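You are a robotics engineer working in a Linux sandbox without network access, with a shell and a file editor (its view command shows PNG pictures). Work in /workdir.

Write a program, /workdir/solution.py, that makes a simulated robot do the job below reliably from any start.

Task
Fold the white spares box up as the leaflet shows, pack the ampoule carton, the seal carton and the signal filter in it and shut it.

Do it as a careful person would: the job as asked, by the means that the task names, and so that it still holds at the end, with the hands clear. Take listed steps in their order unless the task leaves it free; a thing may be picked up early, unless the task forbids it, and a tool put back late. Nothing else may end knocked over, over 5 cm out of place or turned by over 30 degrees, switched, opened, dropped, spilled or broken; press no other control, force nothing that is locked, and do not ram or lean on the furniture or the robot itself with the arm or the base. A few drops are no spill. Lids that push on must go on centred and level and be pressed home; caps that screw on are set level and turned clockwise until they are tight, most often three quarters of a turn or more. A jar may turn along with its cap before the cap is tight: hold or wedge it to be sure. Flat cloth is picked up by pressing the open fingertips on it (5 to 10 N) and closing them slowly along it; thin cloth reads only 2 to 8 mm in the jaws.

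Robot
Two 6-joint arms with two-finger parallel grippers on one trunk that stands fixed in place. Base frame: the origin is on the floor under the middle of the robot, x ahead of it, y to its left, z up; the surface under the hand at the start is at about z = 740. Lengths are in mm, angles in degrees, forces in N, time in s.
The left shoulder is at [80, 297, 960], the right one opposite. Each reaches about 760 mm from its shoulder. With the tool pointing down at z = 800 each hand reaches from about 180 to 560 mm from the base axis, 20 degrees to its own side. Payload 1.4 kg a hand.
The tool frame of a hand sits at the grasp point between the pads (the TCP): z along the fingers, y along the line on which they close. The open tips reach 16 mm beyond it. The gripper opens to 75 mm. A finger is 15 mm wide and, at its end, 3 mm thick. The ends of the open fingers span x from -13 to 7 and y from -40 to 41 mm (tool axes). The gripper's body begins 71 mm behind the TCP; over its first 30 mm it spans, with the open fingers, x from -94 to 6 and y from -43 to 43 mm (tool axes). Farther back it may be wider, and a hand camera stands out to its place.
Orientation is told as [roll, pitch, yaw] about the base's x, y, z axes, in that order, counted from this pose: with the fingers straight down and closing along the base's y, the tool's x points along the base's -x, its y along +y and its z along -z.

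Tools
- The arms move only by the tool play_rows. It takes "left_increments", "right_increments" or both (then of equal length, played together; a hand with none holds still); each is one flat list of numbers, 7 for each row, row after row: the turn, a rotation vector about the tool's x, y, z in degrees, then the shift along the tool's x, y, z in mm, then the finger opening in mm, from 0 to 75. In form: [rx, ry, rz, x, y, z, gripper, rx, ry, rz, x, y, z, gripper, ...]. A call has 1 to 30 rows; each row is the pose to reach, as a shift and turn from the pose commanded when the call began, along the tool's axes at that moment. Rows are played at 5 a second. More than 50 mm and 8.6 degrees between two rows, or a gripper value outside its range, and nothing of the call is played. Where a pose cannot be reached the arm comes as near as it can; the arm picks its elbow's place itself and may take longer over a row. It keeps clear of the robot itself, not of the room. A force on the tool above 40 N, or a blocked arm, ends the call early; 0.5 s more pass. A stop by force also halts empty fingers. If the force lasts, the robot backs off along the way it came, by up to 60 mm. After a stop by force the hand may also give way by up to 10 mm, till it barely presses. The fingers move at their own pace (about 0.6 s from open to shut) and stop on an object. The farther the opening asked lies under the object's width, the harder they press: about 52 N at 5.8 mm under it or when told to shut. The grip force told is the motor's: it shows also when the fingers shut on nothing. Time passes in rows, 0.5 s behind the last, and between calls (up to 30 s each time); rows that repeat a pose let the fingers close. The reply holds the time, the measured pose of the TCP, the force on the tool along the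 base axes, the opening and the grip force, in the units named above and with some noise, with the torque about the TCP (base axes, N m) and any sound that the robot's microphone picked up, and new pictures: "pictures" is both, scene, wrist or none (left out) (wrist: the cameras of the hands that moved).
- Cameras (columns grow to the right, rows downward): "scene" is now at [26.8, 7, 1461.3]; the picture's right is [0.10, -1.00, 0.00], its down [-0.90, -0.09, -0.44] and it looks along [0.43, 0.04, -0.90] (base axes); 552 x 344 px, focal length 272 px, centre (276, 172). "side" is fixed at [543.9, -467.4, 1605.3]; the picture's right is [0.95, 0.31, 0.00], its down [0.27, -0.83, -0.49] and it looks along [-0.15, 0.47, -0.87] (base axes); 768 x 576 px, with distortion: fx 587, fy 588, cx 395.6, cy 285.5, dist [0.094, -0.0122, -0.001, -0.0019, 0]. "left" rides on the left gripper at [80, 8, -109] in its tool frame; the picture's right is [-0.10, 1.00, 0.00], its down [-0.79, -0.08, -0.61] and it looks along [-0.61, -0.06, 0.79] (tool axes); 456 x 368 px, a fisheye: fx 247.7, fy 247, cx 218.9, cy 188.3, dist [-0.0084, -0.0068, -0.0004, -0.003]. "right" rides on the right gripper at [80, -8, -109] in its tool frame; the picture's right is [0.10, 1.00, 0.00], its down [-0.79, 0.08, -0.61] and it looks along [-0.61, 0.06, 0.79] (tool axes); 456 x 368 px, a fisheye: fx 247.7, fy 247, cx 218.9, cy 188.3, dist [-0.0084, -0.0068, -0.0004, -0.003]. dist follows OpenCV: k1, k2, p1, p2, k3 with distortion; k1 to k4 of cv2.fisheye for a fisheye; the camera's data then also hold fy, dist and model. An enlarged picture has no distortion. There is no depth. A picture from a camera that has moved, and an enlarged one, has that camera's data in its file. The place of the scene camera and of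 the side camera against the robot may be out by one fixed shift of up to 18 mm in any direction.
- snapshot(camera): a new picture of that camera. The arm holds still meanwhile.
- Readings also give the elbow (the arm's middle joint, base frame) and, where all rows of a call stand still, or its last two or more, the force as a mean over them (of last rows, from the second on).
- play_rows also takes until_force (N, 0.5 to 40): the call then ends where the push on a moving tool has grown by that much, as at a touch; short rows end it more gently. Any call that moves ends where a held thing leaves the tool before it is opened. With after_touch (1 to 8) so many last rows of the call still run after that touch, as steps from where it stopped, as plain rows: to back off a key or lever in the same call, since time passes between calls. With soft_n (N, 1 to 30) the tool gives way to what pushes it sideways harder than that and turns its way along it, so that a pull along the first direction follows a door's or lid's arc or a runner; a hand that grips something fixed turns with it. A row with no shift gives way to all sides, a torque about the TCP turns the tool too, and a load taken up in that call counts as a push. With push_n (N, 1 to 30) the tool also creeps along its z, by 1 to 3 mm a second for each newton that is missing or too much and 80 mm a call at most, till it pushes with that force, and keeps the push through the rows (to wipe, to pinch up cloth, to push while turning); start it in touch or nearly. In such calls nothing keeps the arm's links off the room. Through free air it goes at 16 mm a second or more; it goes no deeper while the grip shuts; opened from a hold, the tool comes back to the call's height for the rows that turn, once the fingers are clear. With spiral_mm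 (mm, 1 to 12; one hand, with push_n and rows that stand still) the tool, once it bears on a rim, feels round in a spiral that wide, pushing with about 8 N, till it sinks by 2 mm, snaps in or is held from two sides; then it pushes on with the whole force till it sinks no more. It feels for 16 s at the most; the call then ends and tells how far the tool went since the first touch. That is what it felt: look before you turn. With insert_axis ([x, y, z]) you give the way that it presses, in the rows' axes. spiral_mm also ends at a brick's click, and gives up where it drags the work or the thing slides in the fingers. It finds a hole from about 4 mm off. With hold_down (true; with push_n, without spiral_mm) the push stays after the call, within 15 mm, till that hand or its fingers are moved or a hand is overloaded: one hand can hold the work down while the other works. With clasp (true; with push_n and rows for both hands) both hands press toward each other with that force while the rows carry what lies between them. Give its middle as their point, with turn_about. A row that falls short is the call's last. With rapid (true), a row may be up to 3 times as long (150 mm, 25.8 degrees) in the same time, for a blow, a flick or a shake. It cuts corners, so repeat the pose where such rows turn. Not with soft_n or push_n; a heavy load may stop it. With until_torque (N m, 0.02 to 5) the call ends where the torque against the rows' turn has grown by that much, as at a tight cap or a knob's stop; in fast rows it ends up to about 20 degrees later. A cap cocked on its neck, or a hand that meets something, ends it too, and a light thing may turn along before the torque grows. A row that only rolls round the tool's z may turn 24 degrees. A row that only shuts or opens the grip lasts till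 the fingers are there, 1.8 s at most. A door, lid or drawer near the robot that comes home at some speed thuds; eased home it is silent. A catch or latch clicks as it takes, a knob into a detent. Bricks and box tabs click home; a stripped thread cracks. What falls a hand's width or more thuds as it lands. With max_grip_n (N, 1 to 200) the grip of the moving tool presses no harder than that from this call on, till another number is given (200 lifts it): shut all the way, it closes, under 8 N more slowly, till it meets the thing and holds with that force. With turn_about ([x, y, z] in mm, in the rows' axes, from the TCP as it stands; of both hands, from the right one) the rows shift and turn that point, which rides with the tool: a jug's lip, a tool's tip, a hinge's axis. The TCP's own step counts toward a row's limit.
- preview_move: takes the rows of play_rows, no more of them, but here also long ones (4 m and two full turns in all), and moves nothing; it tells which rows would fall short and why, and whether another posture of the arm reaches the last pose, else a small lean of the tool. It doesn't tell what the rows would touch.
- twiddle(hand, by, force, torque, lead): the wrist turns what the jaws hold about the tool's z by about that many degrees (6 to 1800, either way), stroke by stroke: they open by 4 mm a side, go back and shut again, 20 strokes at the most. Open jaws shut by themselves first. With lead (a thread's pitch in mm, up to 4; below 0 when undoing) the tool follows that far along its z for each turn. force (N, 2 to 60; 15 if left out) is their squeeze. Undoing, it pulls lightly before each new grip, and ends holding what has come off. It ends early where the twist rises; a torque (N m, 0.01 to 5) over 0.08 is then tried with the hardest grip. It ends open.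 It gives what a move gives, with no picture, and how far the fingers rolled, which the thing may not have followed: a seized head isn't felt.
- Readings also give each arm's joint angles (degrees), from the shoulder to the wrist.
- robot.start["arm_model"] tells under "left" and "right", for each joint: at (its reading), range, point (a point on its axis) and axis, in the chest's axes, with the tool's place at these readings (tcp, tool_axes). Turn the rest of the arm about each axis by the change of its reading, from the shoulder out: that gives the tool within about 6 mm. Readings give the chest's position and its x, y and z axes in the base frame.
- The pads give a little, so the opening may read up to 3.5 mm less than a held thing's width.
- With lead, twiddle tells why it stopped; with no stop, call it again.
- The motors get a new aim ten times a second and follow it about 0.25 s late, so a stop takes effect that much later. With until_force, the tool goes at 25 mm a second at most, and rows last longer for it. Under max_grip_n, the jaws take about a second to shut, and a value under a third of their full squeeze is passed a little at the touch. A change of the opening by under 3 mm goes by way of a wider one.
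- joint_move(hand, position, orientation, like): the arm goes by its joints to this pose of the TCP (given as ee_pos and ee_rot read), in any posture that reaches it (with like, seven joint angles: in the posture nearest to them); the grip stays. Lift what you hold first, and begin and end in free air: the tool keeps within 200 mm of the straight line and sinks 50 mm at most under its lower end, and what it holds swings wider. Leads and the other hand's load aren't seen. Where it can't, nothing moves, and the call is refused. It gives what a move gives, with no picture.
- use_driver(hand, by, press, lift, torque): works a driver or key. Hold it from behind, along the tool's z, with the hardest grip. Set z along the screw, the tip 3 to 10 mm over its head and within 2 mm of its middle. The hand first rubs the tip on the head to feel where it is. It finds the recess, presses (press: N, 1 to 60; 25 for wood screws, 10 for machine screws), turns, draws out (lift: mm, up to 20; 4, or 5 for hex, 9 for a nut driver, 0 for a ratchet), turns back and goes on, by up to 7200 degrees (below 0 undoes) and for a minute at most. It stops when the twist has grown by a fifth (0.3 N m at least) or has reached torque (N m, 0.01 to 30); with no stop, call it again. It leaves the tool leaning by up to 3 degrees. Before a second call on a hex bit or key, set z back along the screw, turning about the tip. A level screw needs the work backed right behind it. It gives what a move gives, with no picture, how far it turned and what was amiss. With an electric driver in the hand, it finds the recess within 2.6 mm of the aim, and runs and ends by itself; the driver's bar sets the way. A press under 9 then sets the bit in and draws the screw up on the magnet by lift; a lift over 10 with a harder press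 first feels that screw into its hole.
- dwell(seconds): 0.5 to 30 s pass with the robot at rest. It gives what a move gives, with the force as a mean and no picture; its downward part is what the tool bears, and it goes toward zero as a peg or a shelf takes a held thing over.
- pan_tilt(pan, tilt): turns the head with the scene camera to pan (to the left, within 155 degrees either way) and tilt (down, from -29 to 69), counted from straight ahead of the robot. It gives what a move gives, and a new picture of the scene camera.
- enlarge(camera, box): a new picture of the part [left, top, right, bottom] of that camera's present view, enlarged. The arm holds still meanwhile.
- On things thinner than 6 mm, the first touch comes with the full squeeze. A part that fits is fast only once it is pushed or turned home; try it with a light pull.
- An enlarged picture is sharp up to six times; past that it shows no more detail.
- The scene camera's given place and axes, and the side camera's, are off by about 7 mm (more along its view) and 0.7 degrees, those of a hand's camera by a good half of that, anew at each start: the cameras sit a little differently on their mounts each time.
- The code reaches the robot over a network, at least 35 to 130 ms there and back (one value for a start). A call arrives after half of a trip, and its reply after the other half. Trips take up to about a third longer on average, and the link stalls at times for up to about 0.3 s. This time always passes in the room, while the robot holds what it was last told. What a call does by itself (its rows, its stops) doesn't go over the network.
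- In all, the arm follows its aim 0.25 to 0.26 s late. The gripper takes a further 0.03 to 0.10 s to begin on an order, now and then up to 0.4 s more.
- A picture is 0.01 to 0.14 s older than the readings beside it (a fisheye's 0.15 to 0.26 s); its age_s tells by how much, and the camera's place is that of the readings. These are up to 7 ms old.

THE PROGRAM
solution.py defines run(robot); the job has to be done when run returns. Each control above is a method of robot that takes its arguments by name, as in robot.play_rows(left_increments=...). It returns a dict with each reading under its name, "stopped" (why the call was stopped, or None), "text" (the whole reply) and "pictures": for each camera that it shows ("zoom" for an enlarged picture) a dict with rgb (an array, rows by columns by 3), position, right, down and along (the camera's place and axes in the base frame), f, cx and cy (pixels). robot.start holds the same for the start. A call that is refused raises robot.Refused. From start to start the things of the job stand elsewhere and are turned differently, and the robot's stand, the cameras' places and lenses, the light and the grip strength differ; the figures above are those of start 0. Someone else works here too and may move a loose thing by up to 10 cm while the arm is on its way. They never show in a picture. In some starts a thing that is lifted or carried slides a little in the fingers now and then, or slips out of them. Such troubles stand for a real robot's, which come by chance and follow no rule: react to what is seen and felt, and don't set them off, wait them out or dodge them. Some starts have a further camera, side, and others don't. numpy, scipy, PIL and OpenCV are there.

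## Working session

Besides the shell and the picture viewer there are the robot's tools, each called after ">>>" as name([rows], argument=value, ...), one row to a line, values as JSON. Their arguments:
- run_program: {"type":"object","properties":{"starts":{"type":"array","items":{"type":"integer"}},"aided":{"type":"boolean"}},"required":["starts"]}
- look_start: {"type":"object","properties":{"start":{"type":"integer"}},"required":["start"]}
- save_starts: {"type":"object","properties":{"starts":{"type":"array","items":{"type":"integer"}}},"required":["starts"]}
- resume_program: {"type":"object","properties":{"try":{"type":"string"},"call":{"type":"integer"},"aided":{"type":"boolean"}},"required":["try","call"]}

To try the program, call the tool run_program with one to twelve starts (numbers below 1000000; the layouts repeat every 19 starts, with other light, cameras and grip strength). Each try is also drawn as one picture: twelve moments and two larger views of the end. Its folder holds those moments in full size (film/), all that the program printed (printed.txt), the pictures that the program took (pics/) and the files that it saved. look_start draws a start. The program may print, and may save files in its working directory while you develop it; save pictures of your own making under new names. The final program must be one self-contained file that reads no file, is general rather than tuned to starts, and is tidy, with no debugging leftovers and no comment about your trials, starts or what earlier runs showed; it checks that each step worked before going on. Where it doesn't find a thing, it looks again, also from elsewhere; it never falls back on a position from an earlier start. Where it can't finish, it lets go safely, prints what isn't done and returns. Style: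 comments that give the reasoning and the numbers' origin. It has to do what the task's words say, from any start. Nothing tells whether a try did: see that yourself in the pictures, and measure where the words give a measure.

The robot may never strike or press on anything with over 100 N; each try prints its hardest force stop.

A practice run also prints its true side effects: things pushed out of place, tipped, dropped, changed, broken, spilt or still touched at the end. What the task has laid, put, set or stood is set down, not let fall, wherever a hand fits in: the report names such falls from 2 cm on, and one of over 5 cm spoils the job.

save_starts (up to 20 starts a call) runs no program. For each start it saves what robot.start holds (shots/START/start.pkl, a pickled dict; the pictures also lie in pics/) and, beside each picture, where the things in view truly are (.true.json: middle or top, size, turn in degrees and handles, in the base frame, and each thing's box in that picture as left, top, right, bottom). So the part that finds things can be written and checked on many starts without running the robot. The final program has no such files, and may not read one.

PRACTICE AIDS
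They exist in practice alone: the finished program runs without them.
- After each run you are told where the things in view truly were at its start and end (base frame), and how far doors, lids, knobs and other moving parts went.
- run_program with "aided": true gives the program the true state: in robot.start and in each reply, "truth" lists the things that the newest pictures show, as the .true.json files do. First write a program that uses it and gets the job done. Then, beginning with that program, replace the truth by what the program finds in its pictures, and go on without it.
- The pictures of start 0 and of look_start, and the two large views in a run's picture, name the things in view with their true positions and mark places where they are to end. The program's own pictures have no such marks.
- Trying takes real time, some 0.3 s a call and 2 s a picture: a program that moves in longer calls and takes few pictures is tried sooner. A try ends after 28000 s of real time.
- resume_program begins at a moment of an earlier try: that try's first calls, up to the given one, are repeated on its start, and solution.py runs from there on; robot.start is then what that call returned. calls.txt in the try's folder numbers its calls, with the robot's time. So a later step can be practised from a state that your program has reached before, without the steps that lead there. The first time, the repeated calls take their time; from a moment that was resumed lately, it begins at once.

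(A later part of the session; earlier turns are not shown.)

```bash
cd /workdir && ./sm 64
```

```text
58: prepare@0#0 raise_sid@233#141 t t t turn_ears@562#330 roll_fron@725#408 crease_li@811#469 raise_bac@1218#707 pack@1295#747 shut@1398#794 end@1490#842 END t1516 fe-=90 fe+=90 fw=90 top=81 iw=98 fl=86 | 369 -80 741 y0 t0
59: prepare@0#0 raise_sid@246#144 t t t t [box could not be brought within re] t [box could not be brought within re] [box could not be brought within re] [box could not be brought within re] END t1005 s-=27 | 384 -105 741 y16 t0
60: prepare@0#0 raise_sid@234#145 t t t turn_ears@638#377 roll_fron@803#456 crease_li@887#515 t raise_bac@1255#740 pack@1332#780 [signal filter not where] END t1483 fe-=90 fe+=90 fw=90 top=79 iw=100 fl=58 | 368 -86 741 y0 t0
61: prepare@0#0 [right hand stopped on way] END t178  | 382 -148 741 y-15 t0
63: prepare@0#0 raise_sid@240#148 turn_ears@575#325 roll_fron@750#412 crease_li@807#455 raise_bac@1139#655 pack@1195#682 shut@1296#732 end@1386#782 END t1412 fe-=90 fe+=90 fw=90 top=81 iw=98 fl=86 | 365 -86 741 y-3 t0
66: prepare@0#0 raise_sid@214#130 turn_ears@772#426 roll_fron@919#488 crease_li@978#531 t raise_bac@1383#777 pack@1460#817 shut@1562#864 end@1656#913 END t1682 fe-=90 fw=90 top=81 iw=98 | 372 -45 741 y-1 t0
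67: prepare@0#0 raise_sid@183#117 t t turn_ears@526#321 roll_fron@670#383 crease_li@727#427 raise_bac@1051#626 pack@1101#652 shut@1217#712 end@1307#761 END t1332 fe-=90 fe+=90 fw=90 top=80 iw=99 fl=85 | 387 -67 741 y-1 t0
70: prepare@0#0 raise_sid@247#148 t t turn_ears@584#331 roll_fron@748#408 crease_li@828#465 raise_bac@1103#626 pack@1230#688 shut@1331#738 end@1423#786 END t1449 fe-=90 fe+=90 fw=90 top=81 iw=98 fl=85 | 333 -60 741 y-1 t0
71: prepare@0#0 raise_sid@246#152 turn_ears@509#287 roll_fron@672#362 crease_li@751#419 raise_bac@1082#624 pack@1210#686 shut@1310#733 [left hand stopped on way] end@1551#853 END t1577 fe-=90 fw=90 top=81 iw=98 fl=86 | 451 -77 741 y-7 t0
74: prepare@0#0 raise_sid@227#140 turn_ears@588#329 roll_fron@747#404 crease_li@830#461 raise_bac@1229#699 pack@1305#739 shut@1407#789 end@1498#838 END t1526 fe-=90 fe+=90 fw=90 top=80 iw=99 fl=85 | 375 -78 741 y-1 t0
76: prepare@0#0 raise_sid@236#144 t t t t turn_ears@580#343 roll_fron@737#418 crease_li@792#460 raise_bac@1187#705 pack@1261#745 shut@1362#793 end@1452#842 END t1478 fe-=90 fe+=90 fw=90 top=80 iw=99 fl=87 | 367 74 741 y-179 t0
79: prepare@0#0 raise_sid@228#141 t turn_ears@687#394 roll_fron@851#471 crease_li@930#528 raise_bac@1195#691 pack@1272#731 shut@1376#781 end@1468#830 END t1495 fe-=90 fe+=90 fw=90 top=80 iw=99 fl=86 | 364 -79 741 y-1 t0
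```

```bash
cd /workdir && cat src/move.py
```

```text
# ---------------------------------------------------------------- moving the box and the items about
HOME = (365.0, -70.0)       # of the base, with the lid to the left: here both hands reach both ends of the blank
SIDES = ['side-', 'side+']


class Mover(Sight):
    def withdraw(self, arm, back=8):
        """After a stop: open, draw back along the fingers, stand the hand upright and lift it."""
        arm.trim = np.zeros(3)
        drawn = Pose(arm.p - back * arm.R[:, 2], arm.R, min(75, arm.gap + 40))
        upright = Pose(drawn.p + 20 * UP, tool_axes(-UP, arm.R[:, 0]), drawn.gap)
        self.rig.go(arm, Pose(arm.p, arm.R, drawn.gap), drawn, upright, max_grip_n=200)
        self.rig.travel(arm, arm.goal.raised(50), 0)

    def stand_clear(self):
        """From wherever the hands are: let go and park them. One may be in the other's way, so each has two tries."""
        for arm in self.rig.arms * 2:
            if arm.p[2] < TABLE + 140 or not arm.in_step:
                with suppress(Trouble):
                    self.withdraw(arm, np.interp(-arm.R[2, 2], [cos(45), cos(20)], [130, 8]))
        self.park()

    def attempt(self, action, done, loose={}, tries=4):
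        """Repeat an action till it has worked. After trouble the hands stand clear and the box is found anew."""
        reason = 'it did not come out right'
        for failures in range(tries):
            if done():
                return
            self.wary = min(8 * failures, 16)
            try:
                action()
            except Trouble as trouble:
                reason = str(trouble)
                log('TROUBLE', reason, T())  # DEV
                self.stand_clear()
                self.search(loose)
        if not done():
            raise Trouble(reason)

    def press(self, arm, pose):
        """Set the fingertips down and then take up the pose's push."""
        self.fly(arm, pose.raised(15))
        self.rig.must(arm, *[pose.but(push=part * pose.push) for part in (0, 0, 0.3, 0.65, 1)], speed=60)

    def release(self, arm):
        self.rig.must(arm, arm.goal.raised(3), arm.goal.raised(90))

    def slide(self, arm, start, end):
        """Press on a thing and draw it along: the pads grip it better (0.55) than the table does (0.35)."""
        self.press(arm, start)
        drag = 0.35 * abs(start.push[2]) * unit(end.p - start.p)
        self.rig.must(arm, start.but(push=start.push + drag), end.but(push=end.push + drag), end, speed=60)
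        self.release(arm)

    def roomiest(self, poses, options, least=-np.inf, enough=30):
        """Of the options, the first whose poses have enough room, or else the one with most, and that room."""
        choice = None
        for option in options:
            room = enough
            for arm, pose in poses(*option):
                room = min(room, self.room(arm, pose))
                if room <= least:
                    break
            else:
                least, choice = room, option
                if room >= enough:
                    break
        return choice, least

    # -- the box
    def fits(self, box):
        """By how much (mm) the box would be on the table and clear of the leaflet and the loose items."""
        edges = box.edges()[::2]
        corners = [self.around.on_table(p) + 10 for p in box.footing()]
        return min(self.around.off_leaflet(edges), *corners, *[apart(edges, item.outline()) for item in self.items.values() if not self.packed(item)])

    def arrange(self, poses, options=((),), at_home=False):
        """Bring the box to where the hands have room for poses(box, *option), and return that option."""
        for _ in range(4):
            option, room = self.roomiest(partial(poses, self.box), options)
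            fine = room > self.wary and self.fits(self.box) > -5
            # Only a box with a side to hold it by can be turned.
            turnable, flip = any(self.box.angle[side] > 70 for side in SIDES), self.box.flip
            origin = Box(HOME[0], flip * HOME[1], 90 - 90 * flip, self.box.angle) if turnable else self.box
            if fine and (not at_home or self.box.distance(origin) < 45):
                return option
            moves = grid((90, 10), (90, 15), (15 * turnable, 7.5))
            costs = 0.08 * np.linalg.norm(moves * [1, 1, 4], axis=1)        # in mm of room; a degree is worth 4 mm
            score, target, enough = -np.inf, None, 15 + self.wary
            for cost, move in sorted(zip(costs, map(tuple, moves))):
                if score + cost >= enough:
                    break
                box = origin.moved(*move)
                room = min(enough, self.fits(box) + self.wary)
                if room > score + cost:
                    room = min(room, self.roomiest(partial(poses, box), options, score + cost, enough)[1])
                    if room > score + cost + 1e-6:
                        score, target = room - cost, box
            log('arrange', option and [getattr(o, 'name', o) for o in option], 'fine', fine, 'fits %.0f' % self.fits(self.box), 'target', target.o[:2], target.yaw, 'score %.0f' % score)  # DEV
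            if self.box.distance(target) < (30 if fine else 8):
                return option
            self.move_box(target)
        raise Trouble('the box could not be brought within reach')

    def move_box(self, target):
        """Draw the box to another place: by a side if one stands, else by pressing on the base."""
        def by_side(box, side, v, turned):
            return Pose(box(101.5 * np.sign(PANELS[side][1][0]), v, 38), tool_axes(-UP, turned * box.R[:, 1]), 45)

        def by_base(box, u):
            return touching(box(u, 40, CARD), DOWN, 75, push=-12 * UP)

        rig, ends = self.rig, (self.box, target)
        sides = [side for side in SIDES if self.box.angle[side] > 70]
        way, room = self.roomiest(lambda arm, *how: [(arm, by_side(box, *how).raised(up)) for box in ends for up in (0, 50)],
                                  list(product(rig.arms, sides, (20, -20), (-1, 1))))
        if room < -3:
            way, room = self.roomiest(lambda arm, u: [(arm, by_base(box, u)) for box in ends], list(product(rig.arms, (0, -40, 40))))
        arm, *how = way
        log('move_box', arm.name, how, 'room %.0f' % room)  # DEV
        self.watch(rig.other(arm), max(ends, key=lambda box: -arm.side * box.o[1])(0, 20, 0))
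        if len(how) == 1:
            self.slide(arm, *[by_base(box, *how).but(p=by_base(self.box, *how).p + box.o - self.box.o) for box in ends])
            target = self.box.moved(*(target.o - self.box.o)[:2], 0)
        else:
            self.fly(arm, by_side(self.box, *how).raised(50))
            self.look(arm)
            start, end = by_side(self.box, *how), by_side(target, *how)
            rig.must(arm, start, start.but(gap=0))
            rig.must(arm, end.but(gap=0).raised(2), end.but(gap=0), speed=80, spin=20)
            rig.must(arm, end, end, end.raised(70))
            target.angle[how[0]] = np.clip(target.angle[how[0]], 80, 91)      # the pads have drawn it upright
        self.box = target
        self.look(arm)

    # -- the items
    def packed(self, item, clear=-5):
        """Whether an item lies between the box's walls, this far from those that wings and flap come down along."""
        u, v, _ = self.box.local(item.outline()).T
        return self.box.angle['front'] > 70 and abs(u).max() < 100 - clear and -73 + clear < v.min() and v.max() < 83

    def others(self, name):
        return [item.outline() for item in self.items.values() if item.name != name]

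    @staticmethod
    def grip_of(item, turned, gap=75):
        """The hand over an item's middle, closing on its long sides, the tips 4 mm above what it lies on."""
        return Pose(item.p + (20 - item.height / 2) * UP, tool_axes(-UP, turned * np.array([cos(item.yaw), sin(item.yaw), 0])), gap)

    def draw_near(self, item):
        """An item that upright fingers have no room at is drawn to a better place by a leaning fingertip on its top."""
        def on_top(arm, tilt, p):
            out = unit((item.p - arm.points[0]) * [1, 1, 0])
            return touching(p + item.height / 2 * UP, tool_axes(sin(tilt) * out - cos(tilt) * UP, -out), 0, push=-7 * UP)

        (arm, tilt), room = self.roomiest(lambda arm, tilt: [(arm, on_top(arm, tilt, item.p).raised(up)) for up in (0, 40)],
                                          [(arm, tilt) for tilt in (*range(10, 50, 5), 0, -10, -20) for arm in self.rig.arms], enough=10)
        log('draw_near', item.name, arm.name, tilt, 'room %.0f' % room)  # DEV
        self.park(self.rig.other(arm))
        self.fly(arm, on_top(arm, tilt, item.p).but(gap=75).raised(40))
        item = self.spot(arm, item.name) or item

        def merit(p):
            there = replace(item, p=p)
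            swept = np.r_[item.outline(), there.outline()]
            clear = [apart(swept, thing) for thing in self.others(item.name) + [self.box.edges()]]
            reach = self.roomiest(lambda turned: [(arm, self.grip_of(there, turned).raised(60))], [(1,), (-1,)])[1]
            return (min(*clear, self.around.off_leaflet(there.outline()), 15) + min(reach, self.around.on_table(p) - 50, self.room(arm, on_top(arm, tilt, p)), 30)
                    - 0.03 * np.linalg.norm(p - item.p))

        goal = max((item.p + [dx - 40, dy, 0] for dx, dy in grid((160, 20), (160, 20))), key=merit)
        self.slide(arm, on_top(arm, tilt, item.p), on_top(arm, tilt, goal))
        self.items[item.name] = replace(item, p=goal)

    def carry(self, arm, name, pose):
        """Bring a held item to a pose, round the leaflet's corner and nowhere higher than it must be. Tells whether it got there."""
        ways, bulk = arm.ways(arm.goal, pose, 11), np.r_[HAND, grid((50, 25), (35, 35), (0, 1))]
        for way in ways:
            while self.around.off_leaflet(way.p + bulk @ way.R.T) < 15:
                way.p = way.p - 10 * self.around.R[:, 0]
        legs = [(ends, self.top_between(ends[0].p, ends[1].p, but=name)) for ends in zip([arm.goal] + ways, ways + [pose])]
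        path = [arm.eased(end.but(gap=0).raised(top + 35 - end.p[2])) for ends, top in legs for end in ends]        # 15 mm of air under it
        return self.rig.go(arm, *path, pose, speed=110, laden=True)

    def transfer(self, name, places):
        """Take an item up and set it down at the first of these places that the hand has room for."""
        rig, item, width = self.rig, self.items[name], ITEMS[name][1]

        def at(thing):
            return lambda arm, turned: [(arm, self.grip_of(thing, turned).raised(up)) for up in (0, 60)]

        for _ in range(3):      # till the hand is over it: it may have been moved
            grips = [way for way in product(rig.arms, (1, -1)) if self.roomiest(at(item), [way])[1] > 0]
            options = [(*way, place, turned) for place in places for way in grips for turned in (1, -1)]
            way, room = self.roomiest(lambda arm, first, place, second: at(item)(arm, first) + at(place)(arm, second), options, enough=6)
            if room < -6:
                return self.draw_near(item)
            arm, first, place, second = way
            self.park(rig.other(arm))
            self.fly(arm, self.grip_of(item, first).raised(60))
            before, item = item, self.spot(arm, name) or (item if self.packed(item) else None)     # in the box the hand shades it
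            if item is None:
                raise Trouble('the %s is not where it was' % name)
            item.yaw = before.yaw + (item.yaw - before.yaw + 90) % 180 - 90
            if np.linalg.norm(item.p - before.p) < 20 and abs(item.yaw - before.yaw) < 20:
                break
        free = all(apart(item.outline(48 - width / 2), thing) > 0 for thing in self.others(name)) and not self.packed(item)
        grip = self.grip_of(item, first, 75 if free else width + 22)
        rig.must(arm, grip.raised(25), grip.raised(12), speed=80)
        rig.settle(arm)
        rig.must(arm, grip, grip, speed=50)
        rig.must(arm, grip.but(gap=0), grip.but(gap=0), max_grip_n=30)
        hand(self, 'grip ' + name, arm)  # DEV
        if not ITEM_HEIGHT - 5 < arm.gap < width + 5:
            raise Trouble('the %s was missed' % name)
        held, down = arm.gap, self.grip_of(place, second, 0).raised(-2)      # a little too low, so that the soft arm touches down
        arm.trim = np.zeros(3)
        if not self.carry(arm, name, down.raised(12)) and arm.gap > held - 8:       # it must not be let go up here
            place, down = item, grip.but(gap=0).raised(-2)
            rig.travel(arm, down.raised(12), self.top_between(arm.p, down.p, but=name) + 35)
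        if arm.gap < held - 8:
            self.fallen.add(name)
            item.p[:2] = arm.p[:2]
            raise Trouble('the %s slipped out' % name)
        rig.settle(arm)
        rig.must(arm, down, down, speed=40)
        hand(self, 'down ' + name, arm)  # DEV
        self.items[name] = place
        opened = down.but(gap=held + 10)
        rig.must(arm, opened, opened, opened.raised(60), opened.raised(65).but(gap=75), opened.raised(65).but(gap=75), max_grip_n=200)
        if self.spot(arm, name) is None:
            self.locate(name)

    def bring(self, name, places, done):
        """Move an item till done(item) holds. After trouble, a slip above all, it is looked for anew."""
        for _ in range(8):
            if done(self.items[name]):
                return
            try:
                self.transfer(name, places())
            except Trouble as trouble:
                log('TROUBLE', trouble, T())  # DEV
                self.stand_clear()
                self.search({})
                self.locate(name)
        if not done(self.items[name]):
            raise Trouble('the %s could not be moved' % name)

    def clear_table(self):
        """Lay the items aside that the blank or a hand would sweep over: from 255 mm before the base to 370 behind it.

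        As far as there is room they all go before it. From behind they would have to be carried high over the raised lid.
        """
        flip, z = self.box.flip, TABLE + ITEM_HEIGHT / 2

        def aside(end, item, margin=0):
            return (end * (flip * item.outline()[:, 1] - HOME[1])).min() > margin + (370 if end > 0 else 255)

        def free(arm, spots):
            return [spot for spot in spots if all(apart(spot.outline(18), thing) > 12 for thing in self.others(spot.name))
                    and min(map(self.around.on_table, spot.outline())) > 25
                    and self.roomiest(lambda turned: [(arm, self.grip_of(spot, turned).raised(up)) for up in (0, 60)], [(1,), (-1,)], 6)[0]]

        def places(name, end):
            """Those next to the robot first, so that room is left. The last are on the blank, where one hand can pass an item to the other."""
            arm, item = self.rig.arms[end * flip < 0], self.items[name]
            spots = [Item(name, np.array([x, arm.side * y, z]), yaw) for x in range(270, 531, 20) for y in range(365, 566, 20) for yaw in (90, 0)]
            spots = free(arm, [spot for spot in spots if aside(end, spot, 12) and apart(spot.outline(20), self.box.edges()) > 20])
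            spots.sort(key=lambda spot: spot.outline()[:, 0].max() + 0.3 * np.linalg.norm(spot.p - item.p))
            return spots and spots + free(arm, [Item(name, np.array([x, 0, z + CARD]), yaw) for x in (350, 380, 320, 410) for yaw in (0, 90)])

        for name in ITEMS:
            self.locate(name)
        # A far one is drawn through the near ones' places.
        for name in sorted(ITEMS, key=lambda name: (flip * self.items[name].p[1] > 0, self.items[name].p[0])):
            end = -1 if aside(-1, self.items[name]) or places(name, -1) else 1
            self.bring(name, partial(places, name, end), partial(aside, end))
```

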